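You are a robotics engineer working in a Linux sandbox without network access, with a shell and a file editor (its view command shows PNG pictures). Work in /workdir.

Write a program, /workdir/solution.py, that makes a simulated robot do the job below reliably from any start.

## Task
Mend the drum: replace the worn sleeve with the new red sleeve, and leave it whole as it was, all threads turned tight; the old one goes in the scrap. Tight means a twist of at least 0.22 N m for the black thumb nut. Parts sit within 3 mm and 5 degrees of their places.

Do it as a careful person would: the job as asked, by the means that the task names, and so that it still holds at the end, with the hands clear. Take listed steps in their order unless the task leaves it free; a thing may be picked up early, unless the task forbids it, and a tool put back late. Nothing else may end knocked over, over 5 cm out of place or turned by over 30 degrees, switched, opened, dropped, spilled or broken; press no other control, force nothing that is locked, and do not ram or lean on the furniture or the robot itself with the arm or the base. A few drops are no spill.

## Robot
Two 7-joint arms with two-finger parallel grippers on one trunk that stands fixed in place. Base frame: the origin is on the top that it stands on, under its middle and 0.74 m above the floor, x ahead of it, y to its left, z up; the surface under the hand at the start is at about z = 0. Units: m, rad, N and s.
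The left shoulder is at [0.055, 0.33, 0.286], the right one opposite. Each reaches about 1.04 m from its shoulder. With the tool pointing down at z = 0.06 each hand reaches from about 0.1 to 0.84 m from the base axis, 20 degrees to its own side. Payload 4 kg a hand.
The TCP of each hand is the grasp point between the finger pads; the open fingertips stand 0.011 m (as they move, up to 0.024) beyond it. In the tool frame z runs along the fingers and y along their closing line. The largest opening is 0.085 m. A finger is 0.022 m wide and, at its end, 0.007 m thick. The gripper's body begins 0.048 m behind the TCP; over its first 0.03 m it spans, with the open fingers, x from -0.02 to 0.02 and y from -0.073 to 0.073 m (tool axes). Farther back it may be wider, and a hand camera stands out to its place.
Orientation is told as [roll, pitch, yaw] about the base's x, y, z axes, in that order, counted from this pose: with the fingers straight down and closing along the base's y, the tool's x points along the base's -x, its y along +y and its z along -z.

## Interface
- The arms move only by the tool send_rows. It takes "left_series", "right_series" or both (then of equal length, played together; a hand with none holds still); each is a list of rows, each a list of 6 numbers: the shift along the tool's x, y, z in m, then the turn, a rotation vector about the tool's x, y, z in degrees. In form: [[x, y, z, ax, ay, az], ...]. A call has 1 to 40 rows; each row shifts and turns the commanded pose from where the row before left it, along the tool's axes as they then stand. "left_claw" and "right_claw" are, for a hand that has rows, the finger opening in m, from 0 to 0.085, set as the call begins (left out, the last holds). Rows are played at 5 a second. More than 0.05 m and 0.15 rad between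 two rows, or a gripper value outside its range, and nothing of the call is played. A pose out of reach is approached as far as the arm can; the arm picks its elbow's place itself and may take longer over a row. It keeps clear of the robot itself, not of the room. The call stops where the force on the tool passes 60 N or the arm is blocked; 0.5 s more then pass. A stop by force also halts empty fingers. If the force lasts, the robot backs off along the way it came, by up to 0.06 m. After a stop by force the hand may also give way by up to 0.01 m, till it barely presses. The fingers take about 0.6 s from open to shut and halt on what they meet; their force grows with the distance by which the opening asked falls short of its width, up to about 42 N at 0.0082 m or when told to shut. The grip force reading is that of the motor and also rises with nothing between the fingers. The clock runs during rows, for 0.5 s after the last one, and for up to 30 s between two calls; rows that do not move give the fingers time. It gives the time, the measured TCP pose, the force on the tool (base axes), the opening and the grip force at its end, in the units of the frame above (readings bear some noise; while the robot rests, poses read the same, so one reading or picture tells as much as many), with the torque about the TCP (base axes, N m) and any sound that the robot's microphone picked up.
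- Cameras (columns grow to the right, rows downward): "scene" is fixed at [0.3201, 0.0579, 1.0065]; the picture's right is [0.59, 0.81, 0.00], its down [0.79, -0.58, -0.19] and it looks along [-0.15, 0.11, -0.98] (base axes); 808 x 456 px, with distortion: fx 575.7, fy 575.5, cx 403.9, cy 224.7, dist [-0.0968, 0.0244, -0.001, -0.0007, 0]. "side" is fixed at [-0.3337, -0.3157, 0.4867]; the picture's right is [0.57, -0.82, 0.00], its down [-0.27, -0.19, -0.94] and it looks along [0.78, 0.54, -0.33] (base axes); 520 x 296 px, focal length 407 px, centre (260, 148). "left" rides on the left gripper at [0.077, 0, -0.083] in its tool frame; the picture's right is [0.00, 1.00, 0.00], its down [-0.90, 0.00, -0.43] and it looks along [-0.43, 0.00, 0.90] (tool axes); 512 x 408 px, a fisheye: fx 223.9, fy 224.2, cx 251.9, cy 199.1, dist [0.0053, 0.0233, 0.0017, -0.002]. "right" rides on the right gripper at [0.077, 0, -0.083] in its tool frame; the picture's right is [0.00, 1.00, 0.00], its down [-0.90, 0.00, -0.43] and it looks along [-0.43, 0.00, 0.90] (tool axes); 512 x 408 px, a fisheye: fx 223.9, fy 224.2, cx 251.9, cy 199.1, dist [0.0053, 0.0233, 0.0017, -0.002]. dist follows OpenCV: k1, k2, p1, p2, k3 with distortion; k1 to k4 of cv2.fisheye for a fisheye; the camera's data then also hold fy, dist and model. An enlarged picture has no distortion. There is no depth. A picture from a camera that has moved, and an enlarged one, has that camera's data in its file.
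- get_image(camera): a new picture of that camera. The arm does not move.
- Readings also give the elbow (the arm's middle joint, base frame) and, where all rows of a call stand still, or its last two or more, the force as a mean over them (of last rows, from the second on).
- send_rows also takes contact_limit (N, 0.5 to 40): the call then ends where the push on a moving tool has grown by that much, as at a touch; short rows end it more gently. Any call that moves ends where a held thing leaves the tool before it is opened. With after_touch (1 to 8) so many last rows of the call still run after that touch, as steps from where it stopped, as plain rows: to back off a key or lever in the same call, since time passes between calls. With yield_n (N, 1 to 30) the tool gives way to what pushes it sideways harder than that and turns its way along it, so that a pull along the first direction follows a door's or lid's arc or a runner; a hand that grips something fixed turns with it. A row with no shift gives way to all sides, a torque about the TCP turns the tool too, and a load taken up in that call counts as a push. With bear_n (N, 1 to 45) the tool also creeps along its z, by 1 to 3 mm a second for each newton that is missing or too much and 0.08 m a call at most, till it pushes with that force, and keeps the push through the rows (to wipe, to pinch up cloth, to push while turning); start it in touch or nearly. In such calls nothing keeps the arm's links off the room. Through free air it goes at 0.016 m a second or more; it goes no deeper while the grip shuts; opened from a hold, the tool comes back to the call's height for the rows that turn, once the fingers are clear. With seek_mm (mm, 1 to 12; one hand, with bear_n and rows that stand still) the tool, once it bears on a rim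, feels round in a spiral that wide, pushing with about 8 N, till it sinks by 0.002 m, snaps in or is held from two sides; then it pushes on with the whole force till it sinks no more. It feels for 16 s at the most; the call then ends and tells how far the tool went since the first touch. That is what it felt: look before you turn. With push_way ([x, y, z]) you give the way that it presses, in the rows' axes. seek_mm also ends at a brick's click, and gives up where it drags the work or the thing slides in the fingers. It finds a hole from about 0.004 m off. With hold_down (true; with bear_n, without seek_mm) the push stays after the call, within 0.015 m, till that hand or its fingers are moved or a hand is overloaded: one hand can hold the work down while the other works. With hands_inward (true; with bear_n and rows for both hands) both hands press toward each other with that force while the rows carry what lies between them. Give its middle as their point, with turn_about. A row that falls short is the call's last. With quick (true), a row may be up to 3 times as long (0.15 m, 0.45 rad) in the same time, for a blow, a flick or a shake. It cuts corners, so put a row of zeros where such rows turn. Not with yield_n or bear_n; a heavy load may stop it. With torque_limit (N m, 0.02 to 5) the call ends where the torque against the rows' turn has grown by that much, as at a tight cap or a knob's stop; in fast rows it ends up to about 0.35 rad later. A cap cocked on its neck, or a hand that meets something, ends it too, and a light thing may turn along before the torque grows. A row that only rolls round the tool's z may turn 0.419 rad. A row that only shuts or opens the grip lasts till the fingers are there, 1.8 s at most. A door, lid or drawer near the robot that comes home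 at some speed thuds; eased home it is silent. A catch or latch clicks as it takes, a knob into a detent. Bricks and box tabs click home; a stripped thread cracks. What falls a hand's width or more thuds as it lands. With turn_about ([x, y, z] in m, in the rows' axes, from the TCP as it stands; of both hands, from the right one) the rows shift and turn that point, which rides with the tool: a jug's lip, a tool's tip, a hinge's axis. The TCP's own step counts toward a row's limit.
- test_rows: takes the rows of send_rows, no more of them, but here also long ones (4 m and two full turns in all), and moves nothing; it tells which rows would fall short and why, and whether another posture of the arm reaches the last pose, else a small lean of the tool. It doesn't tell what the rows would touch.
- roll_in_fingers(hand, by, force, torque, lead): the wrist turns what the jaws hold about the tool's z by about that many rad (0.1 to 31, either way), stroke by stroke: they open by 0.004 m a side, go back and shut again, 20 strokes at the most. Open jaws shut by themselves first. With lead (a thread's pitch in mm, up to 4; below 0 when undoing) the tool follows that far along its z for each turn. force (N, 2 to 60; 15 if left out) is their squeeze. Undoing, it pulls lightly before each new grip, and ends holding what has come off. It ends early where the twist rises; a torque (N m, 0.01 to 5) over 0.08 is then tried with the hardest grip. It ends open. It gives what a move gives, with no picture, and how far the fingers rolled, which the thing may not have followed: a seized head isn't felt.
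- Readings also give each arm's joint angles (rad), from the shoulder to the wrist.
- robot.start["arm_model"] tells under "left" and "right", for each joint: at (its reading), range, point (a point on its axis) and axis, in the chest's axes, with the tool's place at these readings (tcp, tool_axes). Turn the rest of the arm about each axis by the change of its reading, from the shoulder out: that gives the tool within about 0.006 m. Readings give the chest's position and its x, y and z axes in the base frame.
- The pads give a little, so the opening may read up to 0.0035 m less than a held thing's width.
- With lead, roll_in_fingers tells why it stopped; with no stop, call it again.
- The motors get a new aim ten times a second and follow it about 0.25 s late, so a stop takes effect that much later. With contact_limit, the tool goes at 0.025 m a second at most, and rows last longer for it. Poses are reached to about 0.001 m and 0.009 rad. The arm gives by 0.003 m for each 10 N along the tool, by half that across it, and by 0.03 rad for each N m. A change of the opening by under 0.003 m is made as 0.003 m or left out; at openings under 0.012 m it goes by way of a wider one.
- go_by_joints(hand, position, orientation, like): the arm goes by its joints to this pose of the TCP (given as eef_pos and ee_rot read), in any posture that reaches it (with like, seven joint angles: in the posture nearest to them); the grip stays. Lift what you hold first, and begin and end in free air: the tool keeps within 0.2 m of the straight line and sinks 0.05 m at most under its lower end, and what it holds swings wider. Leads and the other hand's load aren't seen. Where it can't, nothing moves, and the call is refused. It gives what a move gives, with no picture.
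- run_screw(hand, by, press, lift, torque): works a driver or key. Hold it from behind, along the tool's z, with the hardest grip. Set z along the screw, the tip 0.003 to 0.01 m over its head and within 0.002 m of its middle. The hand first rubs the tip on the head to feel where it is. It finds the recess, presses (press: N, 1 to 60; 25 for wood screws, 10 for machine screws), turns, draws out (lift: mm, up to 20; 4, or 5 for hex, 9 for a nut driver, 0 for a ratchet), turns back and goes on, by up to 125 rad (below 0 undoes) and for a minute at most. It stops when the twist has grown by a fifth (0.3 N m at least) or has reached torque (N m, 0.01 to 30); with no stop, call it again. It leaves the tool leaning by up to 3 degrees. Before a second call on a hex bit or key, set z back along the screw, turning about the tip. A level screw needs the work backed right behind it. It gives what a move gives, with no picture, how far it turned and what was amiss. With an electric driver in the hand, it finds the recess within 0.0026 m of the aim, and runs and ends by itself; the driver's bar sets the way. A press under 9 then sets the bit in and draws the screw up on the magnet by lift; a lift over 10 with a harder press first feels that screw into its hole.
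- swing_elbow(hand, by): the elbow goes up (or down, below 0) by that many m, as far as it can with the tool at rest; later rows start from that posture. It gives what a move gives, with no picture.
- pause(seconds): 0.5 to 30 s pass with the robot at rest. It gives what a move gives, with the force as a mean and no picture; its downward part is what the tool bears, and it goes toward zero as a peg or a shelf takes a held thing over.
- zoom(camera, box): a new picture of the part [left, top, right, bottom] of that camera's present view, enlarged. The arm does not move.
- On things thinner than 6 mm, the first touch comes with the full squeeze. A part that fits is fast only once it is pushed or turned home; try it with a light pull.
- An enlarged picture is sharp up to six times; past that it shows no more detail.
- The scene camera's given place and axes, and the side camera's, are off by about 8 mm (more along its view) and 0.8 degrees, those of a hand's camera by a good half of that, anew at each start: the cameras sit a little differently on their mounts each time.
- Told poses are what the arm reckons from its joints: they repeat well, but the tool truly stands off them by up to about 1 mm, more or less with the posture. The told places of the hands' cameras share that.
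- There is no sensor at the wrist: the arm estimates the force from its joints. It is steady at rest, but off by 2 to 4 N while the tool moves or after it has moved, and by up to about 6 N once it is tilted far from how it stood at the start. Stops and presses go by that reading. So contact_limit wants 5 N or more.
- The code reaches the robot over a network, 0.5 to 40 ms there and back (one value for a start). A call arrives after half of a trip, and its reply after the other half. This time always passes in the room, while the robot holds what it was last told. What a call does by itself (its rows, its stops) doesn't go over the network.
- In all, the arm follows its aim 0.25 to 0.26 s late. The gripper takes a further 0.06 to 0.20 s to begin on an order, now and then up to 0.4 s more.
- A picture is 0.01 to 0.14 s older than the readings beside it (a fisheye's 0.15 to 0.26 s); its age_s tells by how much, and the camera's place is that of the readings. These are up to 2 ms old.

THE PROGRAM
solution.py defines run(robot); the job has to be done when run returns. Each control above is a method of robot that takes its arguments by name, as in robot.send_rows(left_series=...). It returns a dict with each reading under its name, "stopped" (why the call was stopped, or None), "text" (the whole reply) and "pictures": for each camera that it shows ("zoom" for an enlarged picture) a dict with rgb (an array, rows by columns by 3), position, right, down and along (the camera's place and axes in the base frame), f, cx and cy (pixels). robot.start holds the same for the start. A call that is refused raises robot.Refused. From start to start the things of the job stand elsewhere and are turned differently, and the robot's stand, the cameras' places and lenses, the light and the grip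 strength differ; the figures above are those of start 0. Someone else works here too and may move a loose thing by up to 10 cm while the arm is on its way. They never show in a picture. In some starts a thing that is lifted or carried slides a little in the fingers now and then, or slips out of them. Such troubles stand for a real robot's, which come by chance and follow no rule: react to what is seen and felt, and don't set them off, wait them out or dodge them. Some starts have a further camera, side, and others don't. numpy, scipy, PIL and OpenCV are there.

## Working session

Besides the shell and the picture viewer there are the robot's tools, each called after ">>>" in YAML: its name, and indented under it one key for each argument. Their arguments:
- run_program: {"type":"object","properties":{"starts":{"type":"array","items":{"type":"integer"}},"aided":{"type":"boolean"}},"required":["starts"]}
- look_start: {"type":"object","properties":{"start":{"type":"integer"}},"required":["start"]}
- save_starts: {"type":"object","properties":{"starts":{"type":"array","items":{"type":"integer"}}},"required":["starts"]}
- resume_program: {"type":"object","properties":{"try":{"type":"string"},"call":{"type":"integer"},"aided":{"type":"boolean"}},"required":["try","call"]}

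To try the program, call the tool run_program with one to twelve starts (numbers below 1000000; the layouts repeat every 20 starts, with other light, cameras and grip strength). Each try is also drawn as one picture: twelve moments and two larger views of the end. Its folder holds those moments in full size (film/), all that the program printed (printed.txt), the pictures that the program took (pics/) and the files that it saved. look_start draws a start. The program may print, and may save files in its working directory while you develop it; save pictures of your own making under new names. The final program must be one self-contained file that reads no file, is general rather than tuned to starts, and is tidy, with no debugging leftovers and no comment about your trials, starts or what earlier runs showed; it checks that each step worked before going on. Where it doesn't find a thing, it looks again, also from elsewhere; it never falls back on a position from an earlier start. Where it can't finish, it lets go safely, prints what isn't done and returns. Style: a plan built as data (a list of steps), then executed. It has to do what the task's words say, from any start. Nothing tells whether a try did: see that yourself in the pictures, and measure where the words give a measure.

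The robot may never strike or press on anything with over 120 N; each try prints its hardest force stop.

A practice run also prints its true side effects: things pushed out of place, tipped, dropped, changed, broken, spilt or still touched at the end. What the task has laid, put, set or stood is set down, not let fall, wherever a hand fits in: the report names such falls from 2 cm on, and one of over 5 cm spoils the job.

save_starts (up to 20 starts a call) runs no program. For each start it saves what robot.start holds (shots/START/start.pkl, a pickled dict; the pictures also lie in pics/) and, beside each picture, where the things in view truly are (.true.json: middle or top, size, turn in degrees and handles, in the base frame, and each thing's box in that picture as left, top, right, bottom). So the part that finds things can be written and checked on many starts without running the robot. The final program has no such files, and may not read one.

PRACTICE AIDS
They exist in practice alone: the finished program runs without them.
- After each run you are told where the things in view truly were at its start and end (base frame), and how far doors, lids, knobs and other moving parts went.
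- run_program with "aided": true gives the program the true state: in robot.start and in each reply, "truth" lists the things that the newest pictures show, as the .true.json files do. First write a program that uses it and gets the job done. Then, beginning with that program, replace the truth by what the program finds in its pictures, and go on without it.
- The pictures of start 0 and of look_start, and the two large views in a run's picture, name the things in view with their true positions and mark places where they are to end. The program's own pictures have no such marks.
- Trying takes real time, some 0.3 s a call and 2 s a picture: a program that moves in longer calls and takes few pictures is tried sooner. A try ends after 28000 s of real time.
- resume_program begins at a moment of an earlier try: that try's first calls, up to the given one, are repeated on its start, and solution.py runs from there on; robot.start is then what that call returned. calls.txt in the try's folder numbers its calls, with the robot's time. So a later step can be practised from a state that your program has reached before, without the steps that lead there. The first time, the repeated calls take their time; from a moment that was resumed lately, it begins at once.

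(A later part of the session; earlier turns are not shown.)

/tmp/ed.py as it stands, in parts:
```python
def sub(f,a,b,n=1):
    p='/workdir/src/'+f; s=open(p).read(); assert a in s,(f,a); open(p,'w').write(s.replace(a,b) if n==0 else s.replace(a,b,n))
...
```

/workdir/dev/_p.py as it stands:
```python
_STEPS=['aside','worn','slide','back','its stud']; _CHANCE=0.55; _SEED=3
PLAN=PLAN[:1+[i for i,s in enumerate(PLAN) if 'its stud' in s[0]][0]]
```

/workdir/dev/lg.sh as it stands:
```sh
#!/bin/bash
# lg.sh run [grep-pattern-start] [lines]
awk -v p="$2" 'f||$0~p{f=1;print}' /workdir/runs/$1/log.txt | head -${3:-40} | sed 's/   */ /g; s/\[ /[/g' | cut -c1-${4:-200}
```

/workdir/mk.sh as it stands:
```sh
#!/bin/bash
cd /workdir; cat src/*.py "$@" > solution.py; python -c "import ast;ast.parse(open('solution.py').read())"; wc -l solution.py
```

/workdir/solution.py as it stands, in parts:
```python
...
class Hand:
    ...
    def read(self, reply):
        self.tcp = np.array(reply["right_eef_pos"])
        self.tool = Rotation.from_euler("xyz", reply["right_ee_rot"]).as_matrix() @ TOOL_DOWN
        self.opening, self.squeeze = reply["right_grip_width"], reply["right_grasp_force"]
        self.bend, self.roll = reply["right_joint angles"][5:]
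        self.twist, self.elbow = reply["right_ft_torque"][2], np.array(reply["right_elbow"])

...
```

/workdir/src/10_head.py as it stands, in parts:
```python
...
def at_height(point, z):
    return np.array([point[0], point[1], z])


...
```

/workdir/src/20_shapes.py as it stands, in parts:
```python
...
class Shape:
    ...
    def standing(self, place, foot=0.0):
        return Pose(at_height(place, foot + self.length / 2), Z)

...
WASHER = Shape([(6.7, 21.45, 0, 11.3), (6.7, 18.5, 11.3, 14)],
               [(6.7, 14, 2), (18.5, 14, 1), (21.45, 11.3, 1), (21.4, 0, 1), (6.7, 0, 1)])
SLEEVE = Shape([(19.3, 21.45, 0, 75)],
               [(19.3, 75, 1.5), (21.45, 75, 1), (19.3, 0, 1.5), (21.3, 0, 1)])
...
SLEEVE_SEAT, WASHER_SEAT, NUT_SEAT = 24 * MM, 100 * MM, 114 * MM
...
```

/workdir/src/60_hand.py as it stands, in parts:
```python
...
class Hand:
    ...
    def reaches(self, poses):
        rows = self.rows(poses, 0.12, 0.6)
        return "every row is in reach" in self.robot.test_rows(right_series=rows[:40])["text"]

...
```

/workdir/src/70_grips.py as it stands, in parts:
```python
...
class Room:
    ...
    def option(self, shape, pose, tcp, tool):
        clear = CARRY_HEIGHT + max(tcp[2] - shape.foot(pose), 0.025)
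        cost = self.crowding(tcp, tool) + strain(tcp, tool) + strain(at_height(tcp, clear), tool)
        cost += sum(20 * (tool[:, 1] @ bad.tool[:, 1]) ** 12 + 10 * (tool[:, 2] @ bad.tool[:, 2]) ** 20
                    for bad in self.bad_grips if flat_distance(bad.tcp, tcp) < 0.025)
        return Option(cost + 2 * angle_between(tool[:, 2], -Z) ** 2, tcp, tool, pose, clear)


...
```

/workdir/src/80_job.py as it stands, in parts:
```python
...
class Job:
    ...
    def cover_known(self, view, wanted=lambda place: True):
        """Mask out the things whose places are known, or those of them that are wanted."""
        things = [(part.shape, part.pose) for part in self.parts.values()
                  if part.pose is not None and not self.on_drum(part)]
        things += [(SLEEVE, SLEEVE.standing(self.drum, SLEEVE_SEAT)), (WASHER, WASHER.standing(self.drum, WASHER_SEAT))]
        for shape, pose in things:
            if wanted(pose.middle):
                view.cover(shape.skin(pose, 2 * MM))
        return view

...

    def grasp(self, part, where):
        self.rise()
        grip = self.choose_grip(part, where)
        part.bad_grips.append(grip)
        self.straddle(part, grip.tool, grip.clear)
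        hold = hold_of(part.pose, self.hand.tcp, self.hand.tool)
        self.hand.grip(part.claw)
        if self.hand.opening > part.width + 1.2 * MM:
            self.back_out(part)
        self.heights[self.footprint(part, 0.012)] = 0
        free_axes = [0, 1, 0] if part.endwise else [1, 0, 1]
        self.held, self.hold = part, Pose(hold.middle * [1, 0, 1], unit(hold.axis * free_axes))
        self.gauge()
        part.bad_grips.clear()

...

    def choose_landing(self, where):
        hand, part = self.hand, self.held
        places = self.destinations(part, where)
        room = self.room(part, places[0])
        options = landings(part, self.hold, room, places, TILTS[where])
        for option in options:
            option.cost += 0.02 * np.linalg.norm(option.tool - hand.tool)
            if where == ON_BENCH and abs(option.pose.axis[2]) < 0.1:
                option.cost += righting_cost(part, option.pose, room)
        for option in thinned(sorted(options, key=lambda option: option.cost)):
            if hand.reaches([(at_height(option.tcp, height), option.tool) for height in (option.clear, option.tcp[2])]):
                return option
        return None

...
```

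>>> run_program:
  starts: [60,61,62,71,73,77]

```text
start 60: the program ran to its end; ended at 907 s after 421 calls; force stops 0; side effects: none; picture: runs/027_start60/film.png
truly, at the start (base frame, m): red sleeve middle [0.267, -0.014, 0.038], turned -16.0 degrees; clamp washer middle [0.325, 0.16, 0.107], turned -90.0 degrees; black thumb nut middle [0.325, 0.16, 0.125], turned -90.0 degrees; worn sleeve middle [0.325, 0.16, 0.062], turned -90.0 degrees; scrap top [0.276, 0.341, 0.004], turned -98.0 degrees; wide green sleeve middle [0.365, -0.06, 0.038], turned 90.0 degrees; leaflet middle [0.558, 0.075, 0.133], turned -94.0 degrees; scrap tray middle [0.276, 0.341, 0.015], turned -98.0 degrees; red cone ring middle [0.365, -0.22, 0.012], turned -90.0 degrees; domed knob middle [0.295, -0.22, 0.016], turned 90.0 degrees; label barrel middle [0.365, -0.29, 0.015], turned -90.0 degrees; brown foot ring middle [0.295, -0.29, 0.011], turned -90.0 degrees
truly, at the end (base frame, m): red sleeve middle [0.325, 0.16, 0.062], turned -17.0 degrees; clamp washer middle [0.324, 0.16, 0.107], turned -165.0 degrees; black thumb nut middle [0.325, 0.16, 0.125], turned 129.0 degrees; worn sleeve middle [0.277, 0.341, 0.042], turned -75.0 degrees; scrap top [0.276, 0.341, 0.004], turned -98.0 degrees; wide green sleeve middle [0.365, -0.06, 0.038], turned 90.0 degrees; domed knob middle [0.295, -0.22, 0.016], turned 90.0 degrees; leaflet middle [0.558, 0.075, 0.133], turned -94.0 degrees; red cone ring middle [0.365, -0.22, 0.012], turned -90.0 degrees
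The nut is tightened to about 0.48 N m.
The drum has its new sleeve, and the worn one is in the scrap.
t 906.5 pics 78

start 61: the program ran to its end; ended at 932 s after 438 calls; force stops 0; side effects: none; picture: runs/027_start61/film.png
truly, at the start (base frame, m): red sleeve middle [0.306, -0.016, 0.038], turned -146.0 degrees; clamp washer middle [0.325, 0.11, 0.107], turned -90.0 degrees; black thumb nut middle [0.325, 0.11, 0.125], turned -90.0 degrees; worn sleeve middle [0.325, 0.11, 0.062], turned -90.0 degrees; scrap top [0.379, 0.298, 0.004], turned -91.0 degrees; wide green sleeve middle [0.365, -0.11, 0.038], turned 90.0 degrees; leaflet middle [0.566, 0.143, 0.133], turned -87.0 degrees; scrap tray middle [0.379, 0.298, 0.015], turned -91.0 degrees
truly, at the end (base frame, m): red sleeve middle [0.325, 0.111, 0.062], turned -145.0 degrees; clamp washer middle [0.325, 0.109, 0.107], turned -75.0 degrees; black thumb nut middle [0.325, 0.11, 0.125], turned -13.0 degrees; worn sleeve middle [0.381, 0.3, 0.042], turned -75.0 degrees; scrap top [0.379, 0.298, 0.004], turned -91.0 degrees; wide green sleeve middle [0.365, -0.11, 0.038], turned 90.0 degrees; domed knob middle [0.295, -0.27, 0.016], turned 90.0 degrees; leaflet middle [0.566, 0.143, 0.133], turned -87.0 degrees
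slide the red sleeve on: the red sleeve is no longer where it was
The nut is tightened to about 0.43 N m.
The drum has its new sleeve, and the worn one is in the scrap.
t 932.1 pics 88

start 62: the program ran to its end; ended at 889 s after 409 calls; force stops 0; side effects: none; picture: runs/027_start62/film.png
truly, at the start (base frame, m): red sleeve middle [0.261, -0.033, 0.038], turned 10.0 degrees; clamp washer middle [0.275, 0.11, 0.107], turned -90.0 degrees; black thumb nut middle [0.275, 0.11, 0.125], turned -90.0 degrees; worn sleeve middle [0.275, 0.11, 0.062], turned -90.0 degrees; scrap top [0.194, 0.262, 0.004], turned -81.0 degrees; leaflet middle [0.469, 0.046, 0.133], turned -93.0 degrees; wide green sleeve middle [0.315, -0.11, 0.038], turned 90.0 degrees; scrap tray middle [0.194, 0.262, 0.015], turned -81.0 degrees
truly, at the end (base frame, m): red sleeve middle [0.275, 0.11, 0.062], turned -19.0 degrees; clamp washer middle [0.275, 0.11, 0.107], turned -120.0 degrees; black thumb nut middle [0.275, 0.11, 0.125], turned 135.0 degrees; worn sleeve middle [0.196, 0.264, 0.042], turned 105.0 degrees; scrap top [0.194, 0.262, 0.004], turned -81.0 degrees; wide green sleeve middle [0.315, -0.11, 0.038], turned 90.0 degrees; leaflet middle [0.469, 0.046, 0.133], turned -93.0 degrees; scrap tray middle [0.194, 0.262, 0.015], turned -81.0 degrees; domed knob middle [0.245, -0.27, 0.016], turned 90.0 degrees
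The nut is tightened to about 0.45 N m.
The drum has its new sleeve, and the worn one is in the scrap.
t 889.0 pics 78

start 71: the program ran to its end; ended at 918 s after 439 calls; force stops 0; side effects: none; picture: runs/027_start71/film.png
truly, at the start (base frame, m): red sleeve middle [0.222, -0.141, 0.038], turned 99.0 degrees; clamp washer middle [0.202, -0.046, 0.107], turned -135.0 degrees; black thumb nut middle [0.202, -0.046, 0.125], turned -135.0 degrees; worn sleeve middle [0.202, -0.046, 0.062], turned -135.0 degrees; scrap top [0.257, 0.12, 0.004], turned -103.0 degrees; leaflet middle [0.362, -0.216, 0.133], turned -134.0 degrees; scrap tray middle [0.257, 0.12, 0.015], turned -103.0 degrees; wide green sleeve middle [0.074, -0.23, 0.038], turned 45.0 degrees
truly, at the end (base frame, m): red sleeve middle [0.201, -0.045, 0.062], turned 100.0 degrees; clamp washer middle [0.201, -0.046, 0.107], turned -136.0 degrees; black thumb nut middle [0.202, -0.046, 0.125], turned 165.0 degrees; worn sleeve middle [0.26, 0.121, 0.042], turned -135.0 degrees; scrap top [0.257, 0.12, 0.004], turned -103.0 degrees; scrap tray middle [0.257, 0.12, 0.015], turned -103.0 degrees; leaflet middle [0.362, -0.216, 0.133], turned -134.0 degrees; wide green sleeve middle [0.074, -0.23, 0.038], turned 45.0 degrees
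The nut is tightened to about 0.36 N m.
The drum has its new sleeve, and the worn one is in the scrap.
t 918.0 pics 79

start 73: the program ran to its end; ended at 955 s after 451 calls; force stops 0; side effects: none; picture: runs/027_start73/film.png
truly, at the start (base frame, m): red sleeve middle [0.054, -0.112, 0.038], turned -42.0 degrees; clamp washer middle [0.202, -0.046, 0.107], turned -135.0 degrees; black thumb nut middle [0.202, -0.046, 0.125], turned -135.0 degrees; worn sleeve middle [0.202, -0.046, 0.062], turned -135.0 degrees; scrap top [0.251, 0.153, 0.004], turned -160.0 degrees; leaflet middle [0.36, -0.134, 0.133], turned -143.0 degrees; scrap tray middle [0.251, 0.153, 0.015], turned -160.0 degrees
truly, at the end (base frame, m): red sleeve middle [0.202, -0.046, 0.062], turned -44.0 degrees; clamp washer middle [0.202, -0.046, 0.107], turned -74.0 degrees; black thumb nut middle [0.202, -0.046, 0.125], turned -43.0 degrees; worn sleeve middle [0.25, 0.151, 0.042], turned -136.0 degrees; scrap top [0.251, 0.153, 0.004], turned -160.0 degrees; leaflet middle [0.36, -0.134, 0.133], turned -143.0 degrees; scrap tray middle [0.251, 0.153, 0.015], turned -160.0 degrees; wide green sleeve middle [0.074, -0.23, 0.038], turned 45.0 degrees
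slide the red sleeve on: the red sleeve is no longer where it was
slide the red sleeve on: something is in the way of the fingers at the red sleeve
The nut is tightened to about 0.49 N m.
The drum has its new sleeve, and the worn one is in the scrap.
t 955.2 pics 95

start 77: the program ran to its end; ended at 895 s after 409 calls; force stops 0; side effects: none; picture: runs/027_start77/film.png
truly, at the start (base frame, m): red sleeve middle [0.09, -0.064, 0.038], turned -152.0 degrees; clamp washer middle [0.202, -0.046, 0.107], turned -135.0 degrees; black thumb nut middle [0.202, -0.046, 0.125], turned -135.0 degrees; worn sleeve middle [0.202, -0.046, 0.062], turned -135.0 degrees; scrap top [0.332, 0.115, 0.004], turned -126.0 degrees; leaflet middle [0.351, -0.199, 0.133], turned -132.0 degrees; scrap tray middle [0.332, 0.115, 0.015], turned -126.0 degrees
truly, at the end (base frame, m): red sleeve middle [0.203, -0.046, 0.062], turned -108.0 degrees; clamp washer middle [0.201, -0.046, 0.107], turned -154.0 degrees; black thumb nut middle [0.202, -0.046, 0.125], turned -104.0 degrees; worn sleeve middle [0.332, 0.115, 0.042], turned -135.0 degrees; scrap top [0.332, 0.115, 0.004], turned -126.0 degrees; leaflet middle [0.351, -0.199, 0.133], turned -132.0 degrees; scrap tray middle [0.332, 0.115, 0.015], turned -126.0 degrees; wide green sleeve middle [0.074, -0.23, 0.038], turned 45.0 degrees
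The nut is tightened to about 0.42 N m.
The drum has its new sleeve, and the worn one is in the scrap.
t 895.0 pics 78
```

View /workdir/runs/027_start73/film.png

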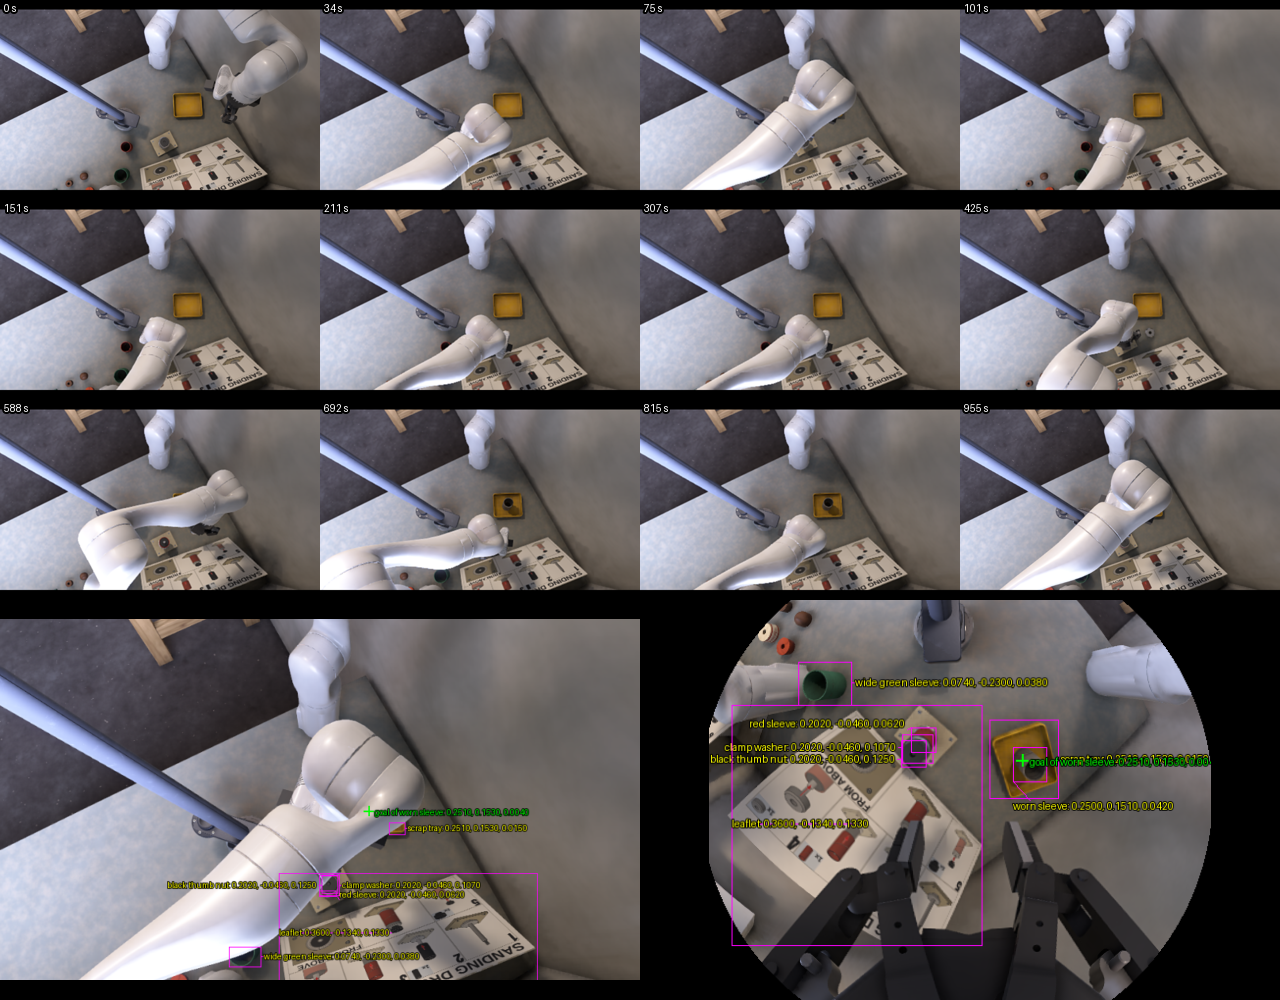

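```bash
cd /workdir && dev/lg.sh 027_start73 "== slide the red" 62 170; cat runs/027_start73/printed.txt | tail -5; ls runs/027_start73
```

```text
 450.1 == slide the red sleeve on
 452.1 #206 send 7 pos [247.9 151.3 190.4] F [-0.5 -0.6 -0.2] Tz 0.07 w 58.3 g 0 el 0.18 -0.09 0.61 
 452.1 grip red sleeve cost 1.31 yaw -2.36 lean -12
 455.8 #208 send 15 pos [65.7 -117. 232.5] F [-0.4 1.4 1. ] Tz 0.01 w 58.3 g 0 el 0.07 -0.33 0.71 
 461.8 #209 send 27 pos [54.2 -110.2 112.8] F [-0.3 0.7 1.1] Tz 0.05 w 58.3 g 0 el 0.10 -0.22 0.69 limit=10 _claw=0.0579 
 461.8 glance red sleeve pic 47 q 0.17 NONE
 461.8 !! TROUBLE Trouble the red sleeve is no longer where it was
 464.0 #211 send 8 pos [54.4 -109.8 190.5] F [0. 0.5 1.1] Tz 0.03 w 58.3 g 0 el 0.08 -0.29 0.70 
 466.7 #212 send 11 pos [179.8 -138.2 272.3] F [0.2 1.2 0.8] Tz -0.13 w 58.3 g 0 el 0.04 -0.36 0.70 
 469.4 #213 send 11 pos [282.4 -161. 339.5] F [-0.1 0.1 0.1] Tz 0.1 w 58.3 g 0 el 0.04 -0.36 0.71 
 471.8 #215 send 9 pos [202.6 17.1 340. ] F [0.2 1.4 0.6] Tz -0.15 w 58.3 g 0 el 0.09 -0.27 0.70 
 473.9 #217 send 8 pos [202.8 190.4 340.5] F [-0.3 -0.4 0.7] Tz -0.11 w 58.3 g 0 el 0.12 -0.11 0.64 
 477.2 #219 send 14 pos [249.9 191.9 340.2] F [0.5 0.8 0.3] Tz 0.0 w 58.3 g 0 el 0.12 -0.09 0.63 
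 479.4 #221 send 8 pos [356.3 53.8 340.3] F [0. 0.2 -0.4] Tz 0.05 w 58.0 g 0 el 0.14 -0.17 0.67 
 481.7 #223 send 9 pos [225.2 -85.7 339.7] F [0. 1. 0.3] Tz -0.15 w 58.3 g 0 el 0.06 -0.35 0.71 
 485.6 #225 send 14 pos [285.5 -158.4 339.6] F [0.1 0.1 0.1] Tz 0.06 w 58.3 g 0 el 0.06 -0.37 0.70 
 487.9 #227 send 9 pos [195.5 13.8 340.4] F [-0.2 -0.5 0.8] Tz -0.17 w 58.3 g 0 el 0.07 -0.27 0.70 
 491.2 #229 send 14 pos [229.6 -84.8 339. ] F [0.2 1.3 1.5] Tz 0.08 w 58.0 g 0 el 0.06 -0.34 0.71 
 491.2 examine red sleeve pic 56 q 0.86 world [99.4 -177.6 37.7] tilt 0.4 [95. -185. 0.]
 491.2 grip red sleeve cost 11.35 yaw -1.05 lean -25
 495.2 #232 send 9 pos [100.4 -178.9 232.1] F [1. 1.4 0. ] Tz -0.08 w 58.3 g 0 el 0.06 -0.31 0.71 
 501.1 #233 send 27 pos [96.8 -172.1 113. ] F [-0.8 0.1 0.1] Tz 0.07 w 58.0 g 0 el 0.04 -0.19 0.68 limit=10 _claw=0.0579 
 501.1 glance red sleeve pic 57 q 0.88 world [100.2 -179.3 37.4] tilt 0.1
 503.0 #235 send 6 pos [97.6 -175.2 96.5] F [0. 0.8 -0.4] Tz 0.16 w 58.0 g 0 el 0.03 -0.17 0.67 limit=7 
 504.2 #236 send 8 pos [97.6 -174.5 89.7] F [0.2 1.1 1.3] Tz 0.04 w 58.3 g 0 el 0.03 -0.16 0.67 limit=7 TOUCH
 505.7 #237 send 5 pos [97.5 -174.6 89.8] F [0.1 0.9 1.4] Tz 0.04 w 58.3 g 0 el 0.03 -0.16 0.67 _claw=0.0579 
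 508.1 #238 send 9 pos [96.9 -175.5 190.2] F [0.7 0.5 -0.9] Tz -0.14 w 58.3 g 0 el 0.06 -0.27 0.70 
 511.4 #239 send 14 pos [280.1 -170.6 340.3] F [-0.2 -0.4 1.1] Tz -0.04 w 58.3 g 0 el 0.06 -0.39 0.70 
 513.7 #241 send 9 pos [208.3 20.1 340.8] F [0.9 0.4 0.4] Tz -0.2 w 58.3 g 0 el 0.06 -0.25 0.70 
 515.8 #243 send 8 pos [209.4 189.4 340.7] F [0.5 0. 0. ] Tz -0.11 w 58.3 g 0 el 0.08 -0.10 0.63 
 519.1 #245 send 14 pos [250.3 190.6 340.3] F [0.1 0. 0.4] Tz 0.08 w 58.3 g 0 el 0.07 -0.06 0.61 
 520.6 #246 swin 0 pos [250.5 190.6 339.9] F [0.4 0.4 0.1] Tz -0.25 w 58.3 g 0 el 0.09 -0.08 0.62 by=0.1 right hand out of reach, approached as far as the arm can: row 1
 522.7 #248 send 8 pos [350.7 51.1 339.5] F [-0.2 1.1 0.6] Tz 0.0 w 58.3 g 0 el 0.12 -0.16 0.67 
 525.0 #250 send 9 pos [221.2 -81.1 339.2] F [0.6 1. 0. ] Tz -0.12 w 58.3 g 0 el 0.06 -0.35 0.71 
 525.0 !! TROUBLE Trouble something is in the way of the fingers at the red sleeve
 525.0 grip red sleeve cost 32.44 yaw -1.83 lean -38
 528.2 #253 send 10 pos [101.9 -172.9 231.1] F [-0.2 1.7 0.4] Tz 0.28 w 58.3 g 0 el 0.06 -0.21 0.69 
 534.1 #254 send 27 pos [102.8 -172.2 109.5] F [-0.5 0.8 0.2] Tz 0.32 w 58.0 g 0 el 0.07 -0.10 0.64 limit=10 _claw=0.0579 
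 534.1 glance red sleeve pic 64 q 0.88 world [99.5 -179.6 37.4] tilt 0.0
 535.8 #256 send 5 pos [101.2 -172.6 95.9] F [-0.9 0.9 0.6] Tz 0.37 w 58.0 g 0 el 0.07 -0.09 0.63 limit=7 
 538.1 #257 send 9 pos [101.1 -173.3 64.9] F [-1.4 0.9 0.7] Tz 0.36 w 58.3 g 0 el 0.07 -0.06 0.61 limit=7 
 539.2 #258 send 3 pos [101.1 -173.2 64.9] F [-1.4 1. 0.6] Tz 0.34 w 58.3 g 0 el 0.07 -0.06 0.61 
 541.2 #259 send 5 pos [100.7 -173.4 65.7] F [-1.3 1.3 0.8] Tz 0.3 w 42.0 g 10 el 0.07 -0.06 0.61 _claw=0.039 
 541.2 gauge red sleeve pic 65 q 0.87 hold [11.8 0.4 26.3] tilt -37.1 world [99.3 -180. 37.7] foot -0.0
 545.1 #261 send 16 pos [100.8 -174.5 231. ] F [-1.2 0.3 -0.2] Tz 0.21 w 42.0 g 11 el 0.06 -0.21 0.69 
 545.1 gauge red sleeve pic 66 q 0.90 hold [11.1 0.4 28.3] tilt -38.7 world [99.1 -182.9 201.8] foot 164.0
 545.1 landing cost 0.91 yaw -1.83 lean -39 [201.3 -45.6 61.5] tilt 0
 548.0 #264 send 11 pos [202. -36. 232.3] F [-0.7 0.9 0.5] Tz 0.25 w 42.0 g 12 el 0.10 -0.08 0.62 
 548.0 gauge red sleeve pic 67 q 0.92 hold [11.5 0.4 28.1] tilt -38.5 world [200.4 -44.2 203.1] foot 165.4
 551.5 #266 send 14 pos [203. -37.7 173.7] F [-0.6 1.5 0.2] Tz 0.22 w 42.0 g 11 el 0.10 -0.06 0.60 limit=7 
 551.5 gauge red sleeve pic 68 q 0.91 hold [11.9 0.4 27.8] tilt -38.5 world [201.6 -45.5 144.5] foot 106.8
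 554.0 #268 send 9 pos [202.9 -36.9 154.8] F [-0.1 1.2 0.8] Tz 0.22 w 42.0 g 11 el 0.11 -0.05 0.59 limit=7 
 556.4 #269 send 9 pos [202.7 -37.4 134.6] F [-1.4 1.4 0.4] Tz 0.32 w 42.0 g 11 el 0.11 -0.04 0.59 limit=7 
 558.7 #270 send 9 pos [203.2 -38.3 115.5] F [-0.8 0.3 2.5] Tz 0.41 w 42.0 g 11 el 0.11 -0.03 0.58 limit=7 
 561.0 #271 send 9 pos [202.9 -38.2 94.7] F [0.4 -2.2 3. ] Tz 0.2 w 42.0 g 10 el 0.11 -0.02 0.57 limit=7 
 562.1 #272 send 3 pos [202.7 -38.3 92.7] F [0.2 -2.3 3.3] Tz 0.31 w 42.0 g 10 el 0.11 -0.02 0.56 limit=7 
 563.5 #273 send 6 pos [202.9 -38.1 89.9] F [-0.1 0. 2.6] Tz 0.3 w 42.0 g 10 el 0.12 -0.02 0.56 limit=6 TOUCH
 563.5 gauge red sleeve pic 69 q 0.91 hold [10.1 0.4 30.2] tilt -41.4 world [200.6 -48.9 60. ] foot 21.5
 565.6 #275 send 5 pos [202.9 -38.1 89.9] F [-0.3 0.7 1.6] Tz 0.27 w 58.3 g 0 el 0.12 -0.02 0.56 _claw=0.0579 
 567.6 #276 send 7 pos [202.7 -38.4 134.5] F [-0.9 1.1 0. ] Tz 0.29 w 58.3 g 0 el 0.11 -0.04 0.59 
 567.6 glance red sleeve pic 70 q 0.76 world [201.1 -47.7 61. ] tilt 2.8
 567.6 == put the washer back
slide the red sleeve on: the red sleeve is no longer where it was
slide the red sleeve on: something is in the way of the fingers at the red sleeve
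The nut is tightened to about 0.49 N m.
The drum has its new sleeve, and the worn one is in the scrap.
t 955.2 pics 95
calls.txt
film
film.png
log.json
log.txt
pics
printed.txt
solution.py
```

```bash
cd /workdir && for r in 60 61 62 71 73 77; do echo "== $r"; awk '/== tighten/{f=1} /== check/{f=0} f' runs/027_start$r/log.txt | grep -o "Tz [-0-9.]* w [0-9.]* g [0-9]*" | awk '{printf "%s%s ", $2, ($6>5?"*":"")} END{print ""}'; done; dev/lg.sh 027_start71 "== screw the nut" 100 130 | awk 'NR<12 || NR>52'
```

```text
== 60
0.02 0.07 0.05 0.08 0.07 0.14 0.04 -0.02 -0.04 0.02 -0.06* 0.29* 0.53* 0.59* 0.32* 0.31* 0.28* 0.43* 0.49* 0.58* 0.35* 0.19* 0.21* 0.22* 0.23* 0.21* -0.17* 0.08* 0.52* 0.39* 0.77* 0.7* 0.35* 0.57* 0.32* 0.54* 0.05 -0.15 
== 61
-0.24 -0.06 -0.11 -0.02 -0.06 -0.13 -0.09 -0.05 0.03 -0.01 -0.09* 0.48* 0.36* 0.2* 0.09* 0.04* 0.1* -0.23* 0.28* 0.03* 0.13* -0.06* 0.37* 0.51* 0.57* 0.29* 0.25* 0.31* 0.63* 0.04 -0.11 
== 62
-0.03 0.02 0.07 0.02 -0.04 0.08 -0.02 -0.09 0.05 -0.06 -0.03* 0.47* 0.25* 0.23* 0.18* 0.15* 0.27* 0.28* 0.32* 0.51* 0.74* 0.34* 0.4* 0.35* 0.67* -0.04 0.0 
== 71
-0.02 -0.04 -0.14 -0.09 -0.15 -0.15 -0.07 -0.12 -0.14 -0.14 0.13* 0.3* 0.27* 0.33* 0.12* 0.23* 0.0* -0.1* -0.03* 0.0* 0.03* 0.05* 0.14* 0.24* 0.26* 0.33* 0.43* 0.19* 0.25* 0.51* 0.04* 0.16* 0.26* 0.25* 0.04* 0.03* -0.02* 0.13* -0.04* 0.16* 0.15* 0.03* 0.07* 0.32* 0.54* 0.38* 0.16* 0.13* 0.31* 0.27* -0.04* -0.11 -0.24 
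== 73
0.13 -0.07 -0.18 -0.17 0.11 0.15 -0.13 -0.14 -0.09 -0.05 0.09* 0.41* 0.42* 0.51* 0.67* 0.55* 0.45* 0.57* -0.08 0.06 
== 77
-0.04 -0.01 0.01 0.06 0.09 0.12 0.07 0.08 0.14 0.05 -0.02* 0.28* 0.05* 0.35* 0.32* 0.4* 0.58* 0.7* 0.39* 0.7* 0.38* 0.13 -0.02 
 546.7 == screw the nut down
 549.9 #277 send 12 pos [201. -45. 193.8] F [0.5 0.9 -0.9] Tz -0.04 w 48.8 g 0 el 0.10 -0.27 0.70 limit=10 _claw=0.0486 
 549.9 glance nut pic 69 q 0.83 world [201.6 -45.2 133.7] tilt 0.1
 551.6 #279 send 5 pos [201.9 -45.4 179. ] F [-0.5 0.5 -0.1] Tz -0.05 w 48.8 g 0 el 0.10 -0.26 0.70 limit=7 
 553.7 #280 send 8 pos [201.5 -44.5 149.1] F [1.1 1.3 0.2] Tz -0.06 w 48.8 g 0 el 0.11 -0.24 0.69 limit=7 
 554.9 #281 send 3 pos [200.8 -45.1 149.3] F [1.2 1.1 0.2] Tz -0.08 w 48.8 g 0 el 0.11 -0.24 0.69 
 556.0 #282 send 3 pos [201.7 -45.4 148.8] F [0.4 1. -0.7] Tz -0.18 w 48.8 g 0 el 0.11 -0.24 0.69 
 558.0 #283 send 5 pos [201.4 -45.9 148.9] F [-1.4 -1. 0.2] Tz -0.21 w 34.0 g 19 el 0.11 -0.24 0.69 _claw=0.0291 
 563.7 #284 send 26 pos [202. -46.3 148.2] F [-2.7 -2.2 0.1] Tz -0.05 w 34.0 g 18 el 0.06 -0.20 0.69 
 565.4 #285 send 5 pos [202.5 -45.3 148.2] F [-1.2 1. -1.3] Tz -0.04 w 45.5 g 0 el 0.06 -0.21 0.69 _claw=0.0456 
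 571.1 #286 send 26 pos [202. -45.3 148.6] F [-1.1 0.7 -0.7] Tz -0.1 w 45.5 g 0 el 0.11 -0.24 0.69 
 704.4 #328 send 5 pos [201.4 -45.9 142.9] F [-2.1 -1.7 0.3] Tz -0.13 w 32.8 g 17 el 0.12 -0.23 0.69 _claw=0.0291 
 710.1 #329 send 26 pos [202.5 -46.3 142.3] F [1. -3.2 -1.4] Tz -0.03 w 32.8 g 17 el 0.06 -0.20 0.69 
 711.9 #330 send 5 pos [202.4 -44.8 142.9] F [0.7 0.1 -1.8] Tz -0.16 w 46.1 g 0 el 0.06 -0.20 0.69 _claw=0.0456 
 717.6 #331 send 26 pos [201.7 -44.8 143.4] F [-0.4 0.9 -1.6] Tz -0.1 w 46.1 g 0 el 0.12 -0.23 0.69 
 718.8 #332 send 3 pos [201.6 -45. 142.4] F [0.2 0.9 -1.2] Tz -0.07 w 46.1 g 0 el 0.12 -0.23 0.69 
 720.7 #333 send 5 pos [201.4 -45.5 142.5] F [-0.6 -0.9 -0.1] Tz -0.08 w 33.7 g 18 el 0.12 -0.23 0.69 _claw=0.0291 
 726.4 #334 send 26 pos [202.2 -46.4 141.8] F [0.9 -2.5 0.3] Tz -0.1 w 33.7 g 18 el 0.06 -0.20 0.69 
 728.1 #335 send 5 pos [202. -45.1 141.9] F [-0.4 0.9 -0.1] Tz -0.16 w 45.5 g 0 el 0.06 -0.20 0.69 _claw=0.0456 
 733.9 #336 send 26 pos [202. -45.5 142.3] F [0.2 -0.1 -1.1] Tz -0.16 w 45.5 g 0 el 0.12 -0.23 0.69 
 735.0 #337 send 3 pos [201.5 -45. 142.4] F [0.1 -0.3 -1.5] Tz -0.21 w 45.5 g 0 el 0.12 -0.23 0.69 
 736.9 #338 send 5 pos [200.9 -45.5 142.4] F [-1.3 -2.4 2.1] Tz -0.19 w 34.0 g 21 el 0.12 -0.23 0.69 _claw=0.0291 
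 742.6 #339 send 26 pos [202.5 -46.4 141.9] F [3.9 -5.2 0.2] Tz 0.0 w 34.0 g 21 el 0.06 -0.20 0.69 
 744.8 #340 send 5 pos [202.5 -46.4 141.8] F [-0.3 -0.1 -1.3] Tz -0.01 w 45.5 g 0 el 0.06 -0.20 0.69 _claw=0.0456 
 750.5 #341 send 26 pos [201.5 -45.3 141.7] F [-1.8 0.4 -2.7] Tz -0.12 w 45.5 g 0 el 0.12 -0.23 0.69 
 751.7 #342 send 3 pos [201.5 -45.3 141.8] F [-1.7 0.5 -2.7] Tz -0.12 w 45.5 g 0 el 0.12 -0.23 0.69 
 753.4 #343 send 5 pos [201.2 -45.6 141.7] F [-2.7 -2. -1.5] Tz -0.18 w 33.7 g 18 el 0.12 -0.23 0.69 _claw=0.0291 
 759.1 #344 send 26 pos [201.3 -45.8 141.3] F [0. -2.3 -0.4] Tz 0.05 w 33.7 g 19 el 0.06 -0.20 0.69 
 761.3 #345 send 5 pos [201.3 -45.9 141.3] F [-0.9 0.4 -0.3] Tz -0.15 w 45.5 g 0 el 0.06 -0.20 0.69 _claw=0.0456 
 767.0 #346 send 26 pos [202. -44.9 141.4] F [0.3 -0.1 -0.4] Tz -0.14 w 45.5 g 0 el 0.12 -0.23 0.69 
 768.1 #347 send 3 pos [202. -45. 141.3] F [0.3 0. -0.3] Tz -0.13 w 45.5 g 0 el 0.12 -0.23 0.69 
 769.9 #348 send 5 pos [201.4 -46. 141.1] F [-1.8 -2.4 0.5] Tz -0.11 w 33.7 g 19 el 0.12 -0.23 0.69 _claw=0.0291 
 775.6 #349 send 26 pos [201.3 -46.1 141. ] F [-0.1 -2.3 -0.2] Tz 0.14 w 33.7 g 19 el 0.06 -0.20 0.69 
 777.5 #350 send 5 pos [202. -45.2 141. ] F [-0.2 0.1 -1.1] Tz -0.13 w 45.5 g 0 el 0.06 -0.20 0.69 _claw=0.0456 
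 783.2 #351 send 26 pos [201.8 -45.4 140.6] F [0.3 0.5 -1. ] Tz -0.18 w 45.5 g 0 el 0.12 -0.23 0.69 
 784.4 #352 send 3 pos [201.9 -45.2 140.7] F [0.4 0.6 -1. ] Tz -0.19 w 45.5 g 0 el 0.12 -0.23 0.69 
 786.1 #353 send 5 pos [201.2 -45.8 141.9] F [-1. -2.1 2.4] Tz -0.23 w 33.7 g 18 el 0.12 -0.23 0.69 _claw=0.0291 
 791.8 #354 send 26 pos [201.1 -45.9 141.7] F [-0.3 -1.9 -0.1] Tz 0.09 w 33.7 g 19 el 0.06 -0.20 0.69 
 793.6 #355 send 5 pos [201.4 -45.1 141.5] F [-0.1 1. 0.2] Tz -0.13 w 45.5 g 0 el 0.06 -0.20 0.69 _claw=0.0456 
 799.3 #356 send 26 pos [201.5 -45.1 141.5] F [-1.3 1. -0.4] Tz -0.18 w 45.5 g 0 el 0.12 -0.23 0.69 
 800.4 #357 send 3 pos [201.5 -45.1 141.6] F [-1.3 0.9 -0.2] Tz -0.18 w 45.5 g 0 el 0.12 -0.23 0.69 
 802.5 #358 send 5 pos [201.2 -46. 141.4] F [-3.2 -1.6 2.5] Tz -0.15 w 33.7 g 18 el 0.12 -0.23 0.69 _claw=0.0291 
 808.3 #359 send 26 pos [201.4 -46.2 141.1] F [2. -3. -1.] Tz 0.15 w 33.7 g 18 el 0.06 -0.20 0.69 
 810.6 #360 send 5 pos [201.4 -46.3 141. ] F [1.2 -0.6 -1. ] Tz -0.1 w 45.5 g 0 el 0.06 -0.20 0.69 _claw=0.0456 
 816.4 #361 send 26 pos [201.7 -45.2 141. ] F [-0.9 1.4 -1.2] Tz -0.15 w 45.5 g 0 el 0.12 -0.23 0.69 
 819.3 #362 send 12 pos [201.9 -45.8 185.6] F [-0.9 0.8 -2. ] Tz -0.25 w 48.8 g 0 el 0.10 -0.27 0.70 limit=10 _claw=0.0486 
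 819.3 glance nut pic 70 q 0.80 world [201.4 -45.1 125.7] tilt 0.1
 821.1 #364 send 5 pos [200.9 -44.9 171.8] F [0. 1.3 -1.7] Tz 0.05 w 48.8 g 0 el 0.11 -0.26 0.70 limit=7 
 823.4 #365 send 9 pos [201.6 -45.1 141. ] F [0.4 0.5 -0.5] Tz -0.01 w 48.8 g 0 el 0.12 -0.23 0.69 limit=7 
 824.5 #366 send 3 pos [201.7 -45.1 141.1] F [0.4 0.7 -0.5] Tz -0.02 w 48.8 g 0 el 0.12 -0.23 0.69 
 824.5 == tighten the nut
 825.6 #367 send 3 pos [201.8 -45.1 141. ] F [0.6 0.7 -1.1] Tz -0.02 w 48.8 g 0 el 0.12 -0.23 0.69 
 826.8 #368 send 3 pos [201.3 -44.9 140.9] F [0.4 0. -1.3] Tz -0.04 w 48.8 g 0 el 0.12 -0.23 0.69 
 827.9 #369 send 3 pos [201.3 -44.9 140.9] F [0.5 -0.3 -1.4] Tz -0.14 w 48.8 g 0 el 0.12 -0.23 0.69 
 829.0 #370 send 3 pos [201.4 -44.9 140.8] F [0.3 1. -1.8] Tz -0.09 w 48.8 g 0 el 0.12 -0.23 0.69 
 830.2 #371 send 3 pos [201.5 -44.9 140.7] F [-0.1 0.6 -1.6] Tz -0.15 w 48.8 g 0 el 0.12 -0.23 0.69 
 831.3 #372 send 3 pos [201.7 -45. 140.7] F [0.1 0.5 -1.7] Tz -0.15 w 48.8 g 0 el 0.12 -0.23 0.69 
 832.4 #373 send 3 pos [201.7 -45. 140.6] F [0.6 0. -1.3] Tz -0.07 w 48.8 g 0 el 0.12 -0.23 0.69 
 833.5 #374 send 3 pos [201.7 -45.1 140.5] F [-0.5 -0.3 -1.1] Tz -0.12 w 48.8 g 0 el 0.12 -0.23 0.69 
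```

```bash
cd /workdir && ./mk.sh && awk 'length>116{print FILENAME": "FNR": "length}' src/*.py; cat > dev/unused.py <<'E'
import ast,re,collections
s=open('/workdir/solution.py').read(); t=ast.parse(s)
defs=set()
for n in ast.walk(t):
    if isinstance(n,(ast.FunctionDef,ast.ClassDef)): defs.add(n.name)
    elif isinstance(n,ast.Name) and isinstance(n.ctx,ast.Store): defs.add(n.id)
    elif isinstance(n,ast.Attribute) and isinstance(n.ctx,ast.Store): defs.add(n.attr)
    elif isinstance(n,ast.alias): defs.add(n.asname or n.name)
used=collections.Counter()
for n in ast.walk(t):
    if isinstance(n,ast.Name) and isinstance(n.ctx,ast.Load): used[n.id]+=1
    elif isinstance(n,ast.Attribute) and isinstance(n.ctx,ast.Load): used[n.attr]+=1
print('unused',sorted(d for d in defs if not used[d]))
for f in ast.walk(t):
    if isinstance(f,ast.FunctionDef):
        st={n.id for n in ast.walk(f) if isinstance(n,ast.Name) and isinstance(n.ctx,ast.Store)}|{a.arg for a in f.args.args}
        ld={n.id for n in ast.walk(f) if isinstance(n,ast.Name) and isinstance(n.ctx,ast.Load)}
        u=st-ld-{'_'}
        if u: print(f.name,u)
print('no doc:',[f.name for f in ast.walk(t) if isinstance(f,(ast.FunctionDef,ast.ClassDef)) and not ast.get_docstring(f) and f.end_lineno-f.lineno>7])
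E
python dev/unused.py
```

```text
1538 solution.py
src/80_job.py: 80: 120
src/80_job.py: 409: 120
unused ['_', 'run']
__init__ {'self'}
footprint {'self'}
no doc: ['Tray', 'project', '__init__', '__init__', '__init__', 'grasp', 'choose_landing']
```

```bash
cd /workdir && dev/lg.sh 026_start52 "== put the worn" 30 170; cat runs/026_start52/printed.txt; cat dev/drop.py 2>/dev/null | head -60; cat dev/mkdrop.sh
```

```text
 524.3 == put the worn sleeve in the scrap
 527.2 #264 send 11 pos [155.3 147. 189.5] F [0.2 0.5 -0.3] Tz -0.07 w 58.0 g 0 el 0.03 -0.10 0.64 
 527.2 grip worn sleeve cost 0.00 yaw -2.09 lean 0
 529.9 #266 send 10 pos [376.2 109.4 232.8] F [-0.5 1.1 0.9] Tz -0.01 w 58.0 g 0 el 0.14 -0.08 0.62 
 531.7 #267 swin 0 pos [376.3 109.5 233.1] F [-0.3 0. 1.5] Tz -0.03 w 58.0 g 0 el 0.19 -0.13 0.63 by=0.1 right hand out of reach, approached as far as the arm can: row 1
 536.6 #268 send 22 pos [375.6 109.4 136.9] F [0. 0.2 2.2] Tz 0.05 w 58.0 g 0 el 0.21 -0.10 0.61 limit=10 _claw=0.0579 
 536.6 glance worn sleeve pic 72 q 0.80 world [375.7 109. 59.4] tilt 0.4 true [375. 110. 62.] 0
 538.5 #270 send 6 pos [376.4 108.6 119.8] F [-0.8 0.7 2.9] Tz -0.08 w 58.0 g 0 el 0.21 -0.10 0.60 limit=7 
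 540.6 #271 send 8 pos [375.3 109.2 90.2] F [-0.8 1. 2.8] Tz -0.19 w 58.0 g 0 el 0.22 -0.08 0.59 limit=7 
 541.7 #272 send 3 pos [375.3 109.2 90.4] F [-0.9 0.7 2.6] Tz -0.19 w 58.0 g 0 el 0.22 -0.09 0.59 
 543.4 #273 send 5 pos [375.3 109.2 90.3] F [-1. 1. 2.8] Tz -0.2 w 41.9 g 8 el 0.22 -0.09 0.59 _claw=0.039 
 543.4 gauge worn sleeve pic 73 q 0.80 hold [0.1 0.6 30.2] tilt -0.3 world [375.8 109. 60.1] foot 22.4 true [375. 110. 62.] 0
 550.4 #275 send 31 pos [376.2 109.3 231.9] F [-0.5 0.9 -1.3] Tz -0.07 w 41.9 g 8 el 0.19 -0.13 0.63 limit=15 
 550.4 gauge worn sleeve pic 74 q 0.81 hold [0.4 0.6 29.2] tilt 0.1 world [376.9 109.4 202.7] foot 165.1 true [376. 110. 203.] 0
 550.4 landing cost 0.00 yaw -2.09 lean 0 [280. 230. 41.5] tilt 0
 553.2 #278 send 10 pos [278.7 229.6 231. ] F [0.6 0. 1.9] Tz -0.04 w 41.9 g 8 el 0.16 -0.06 0.59 
 553.2 gauge worn sleeve pic 75 q 0.83 hold [0.6 0.6 29.2] tilt 0.2 world [279.3 230. 201.8] foot 164.3 true [279. 231. 202.] 0
 553.2 still_there in the tray True
 555.6 #281 send 8 pos [279.5 228.6 193.2] F [-0.5 0.3 2.5] Tz 0.08 w 41.9 g 8 el 0.16 -0.05 0.58 limit=10 
 556.7 #282 send 2 pos [279.2 229.3 194. ] F [-0.2 -1.2 1.3] Tz -0.13 w 41.9 g 8 el 0.20 -0.06 0.58 
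 556.7 ## DROP worn sleeve [280.1 229. 164. ]
 558.2 #283 send 3 pos [279.3 229.3 194. ] F [-0.2 -1.2 1.5] Tz -0.13 w 70.7 g 0 el 0.20 -0.06 0.58 _claw=0.07 heard: thud
 558.2 !! TROUBLE Slipped dropped for practice
 559.9 #284 send 5 pos [279.3 229.3 193.9] F [-0.1 -1.2 1.4] Tz -0.13 w 57.6 g 0 el 0.20 -0.06 0.58 _claw=0.0579 
 562.4 #285 send 10 pos [280.6 6.6 274. ] F [-0.5 1.1 0.1] Tz 0.02 w 57.6 g 0 el 0.15 -0.25 0.69 
 564.9 #286 send 10 pos [281.4 -170.7 338.6] F [-0.8 1.1 0.6] Tz -0.03 w 57.6 g 0 el 0.03 -0.35 0.71 
 567.2 #288 send 9 pos [209.7 20.3 340.3] F [1.4 -2.2 2.1] Tz 0.03 w 57.6 g 0 el 0.12 -0.28 0.70 
 569.4 #290 send 8 pos [209.4 189.6 340.5] F [-1.9 -1.1 1.7] Tz 0.0 w 57.6 g 0 el 0.17 -0.12 0.63 
 572.7 #292 send 14 pos [249.5 190.4 340.3] F [-1.2 0.6 1.1] Tz -0.05 w 57.6 g 0 el 0.15 -0.11 0.63 
 574.8 #294 send 8 pos [350.7 50.3 340. ] F [-1.4 0.3 1.3] Tz -0.05 w 57.6 g 0 el 0.17 -0.21 0.67 
set the nut aside: dropped for practice
set the nut aside: something is in the way of the fingers at the nut
set the washer aside: dropped for practice
put the worn sleeve in the scrap: dropped for practice
slide the red sleeve on: the red sleeve is no longer where it was
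put the washer back: dropped for practice
The drum has its new sleeve, and the worn one is in the scrap.
t 904.5 pics 144


# ======== practice only: drop parts on purpose, to try the recovery
_DROP={'rng':None,'due':None}
_perform2=perform
def perform(job,title,*a):
    if _DROP['rng'] is None: _DROP['rng']=np.random.default_rng(int(job.robot.start['pictures']['right']['rgb'].sum())+_SEED)
    rng=_DROP['rng']; _DROP['due']=None
    if any(w in title for w in _STEPS) and rng.random()<_CHANCE: _DROP['due']=rng.uniform(0.03,0.42)
    return _perform2(job,title,*a)
_send=Hand.send
def _dsend(self,rows,**o):
    job=_JOB[0]
    if job.held is not None and _DROP['due'] is not None and 'right_claw' not in o:
        way=np.cumsum(np.linalg.norm(np.array(rows)[:,:3],axis=1))
        if way[-1]>_DROP['due'] and way[-1]>0.02:
            k=int(np.searchsorted(way,_DROP['due']))+1; rng=_DROP['rng']; _DROP['due']=None
            _send(self,rows[:k],**o); self.aim=self.tool; pose=job.track()
            foot=job.held.shape.foot(pose); near=flat_distance(pose.middle,job.drum)<0.02
            if foot>(0.135 if near else 0.03):
                t=rng.normal(0,4,2).clip(-5.5,5.5); _send(self,2*[[0,0,0,t[0],t[1],0]]); self.aim=self.tool
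            _say('## DROP',job.held.name,pose.middle*1e3)
            _send(self,3*STILL,right_claw=0.07); self.aim=self.tool
            raise Slipped('dropped for practice')
        _DROP['due']-=way[-1]
    return _send(self,rows,**o)
Hand.send=_dsend
#!/bin/bash
# mkdrop.sh "steps python list" chance seed [last-step-word]
cd /workdir; echo "_STEPS=$1; _CHANCE=$2; _SEED=$3" > dev/_p.py
if [ -n "$4" ]; then echo "PLAN=PLAN[:1+[i for i,s in enumerate(PLAN) if '$4' in s[0]][0]]" >> dev/_p.py; fi
./mk.sh dev/debug.py dev/drop.py dev/_p.py
```

```bash
cd /workdir && cp -r src dev/src_027 && python - <<'E'
exec(open('/workdir/dev/ed.py').read())
sub('src/80_job.py','''        things += [(SLEEVE, SLEEVE.standing(self.drum, SLEEVE_SEAT)), (WASHER, WASHER.standing(self.drum, WASHER_SEAT))]
''','''        things += [(part.shape, part.shape.standing(self.drum, part.seat)) for part in (self.red, self.washer)]
''')
sub('src/80_job.py','''            if hand.reaches([(at_height(option.tcp, height), option.tool) for height in (option.clear, option.tcp[2])]):
''','''            if hand.reaches([(at_height(option.tcp, option.clear), option.tool), (option.tcp, option.tool)]):
''')
sub('src/80_job.py','''    def grasp(self, part, where):
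''','''    def grasp(self, part, where):
        """Take hold of the part in a way that suits its destination."""
''')
sub('src/80_job.py','''    def choose_landing(self, where):
''','''    def choose_landing(self, where):
        """The best way within reach to set the held part down, or None."""
''')
E
./mk.sh dev/debug.py; cat dev/ed.py
```

```text
1614 solution.py
def sub(f,a,b,n=1):
    p='/workdir/src/'+f; s=open(p).read(); assert a in s,(f,a); open(p,'w').write(s.replace(a,b) if n==0 else s.replace(a,b,n))
def between(f,a,b,new):
    p='/workdir/src/'+f; s=open(p).read(); i=s.index(a); j=s.index(b,i) if b else len(s); open(p,'w').write(s[:i]+new+s[j:])Traceback (most recent call last):
  File "<stdin>", line 2, in <module>
  File "<string>", line 2, in sub
FileNotFoundError: [Errno 2] No such file or directory: '/workdir/src/src/80_job.py'
```

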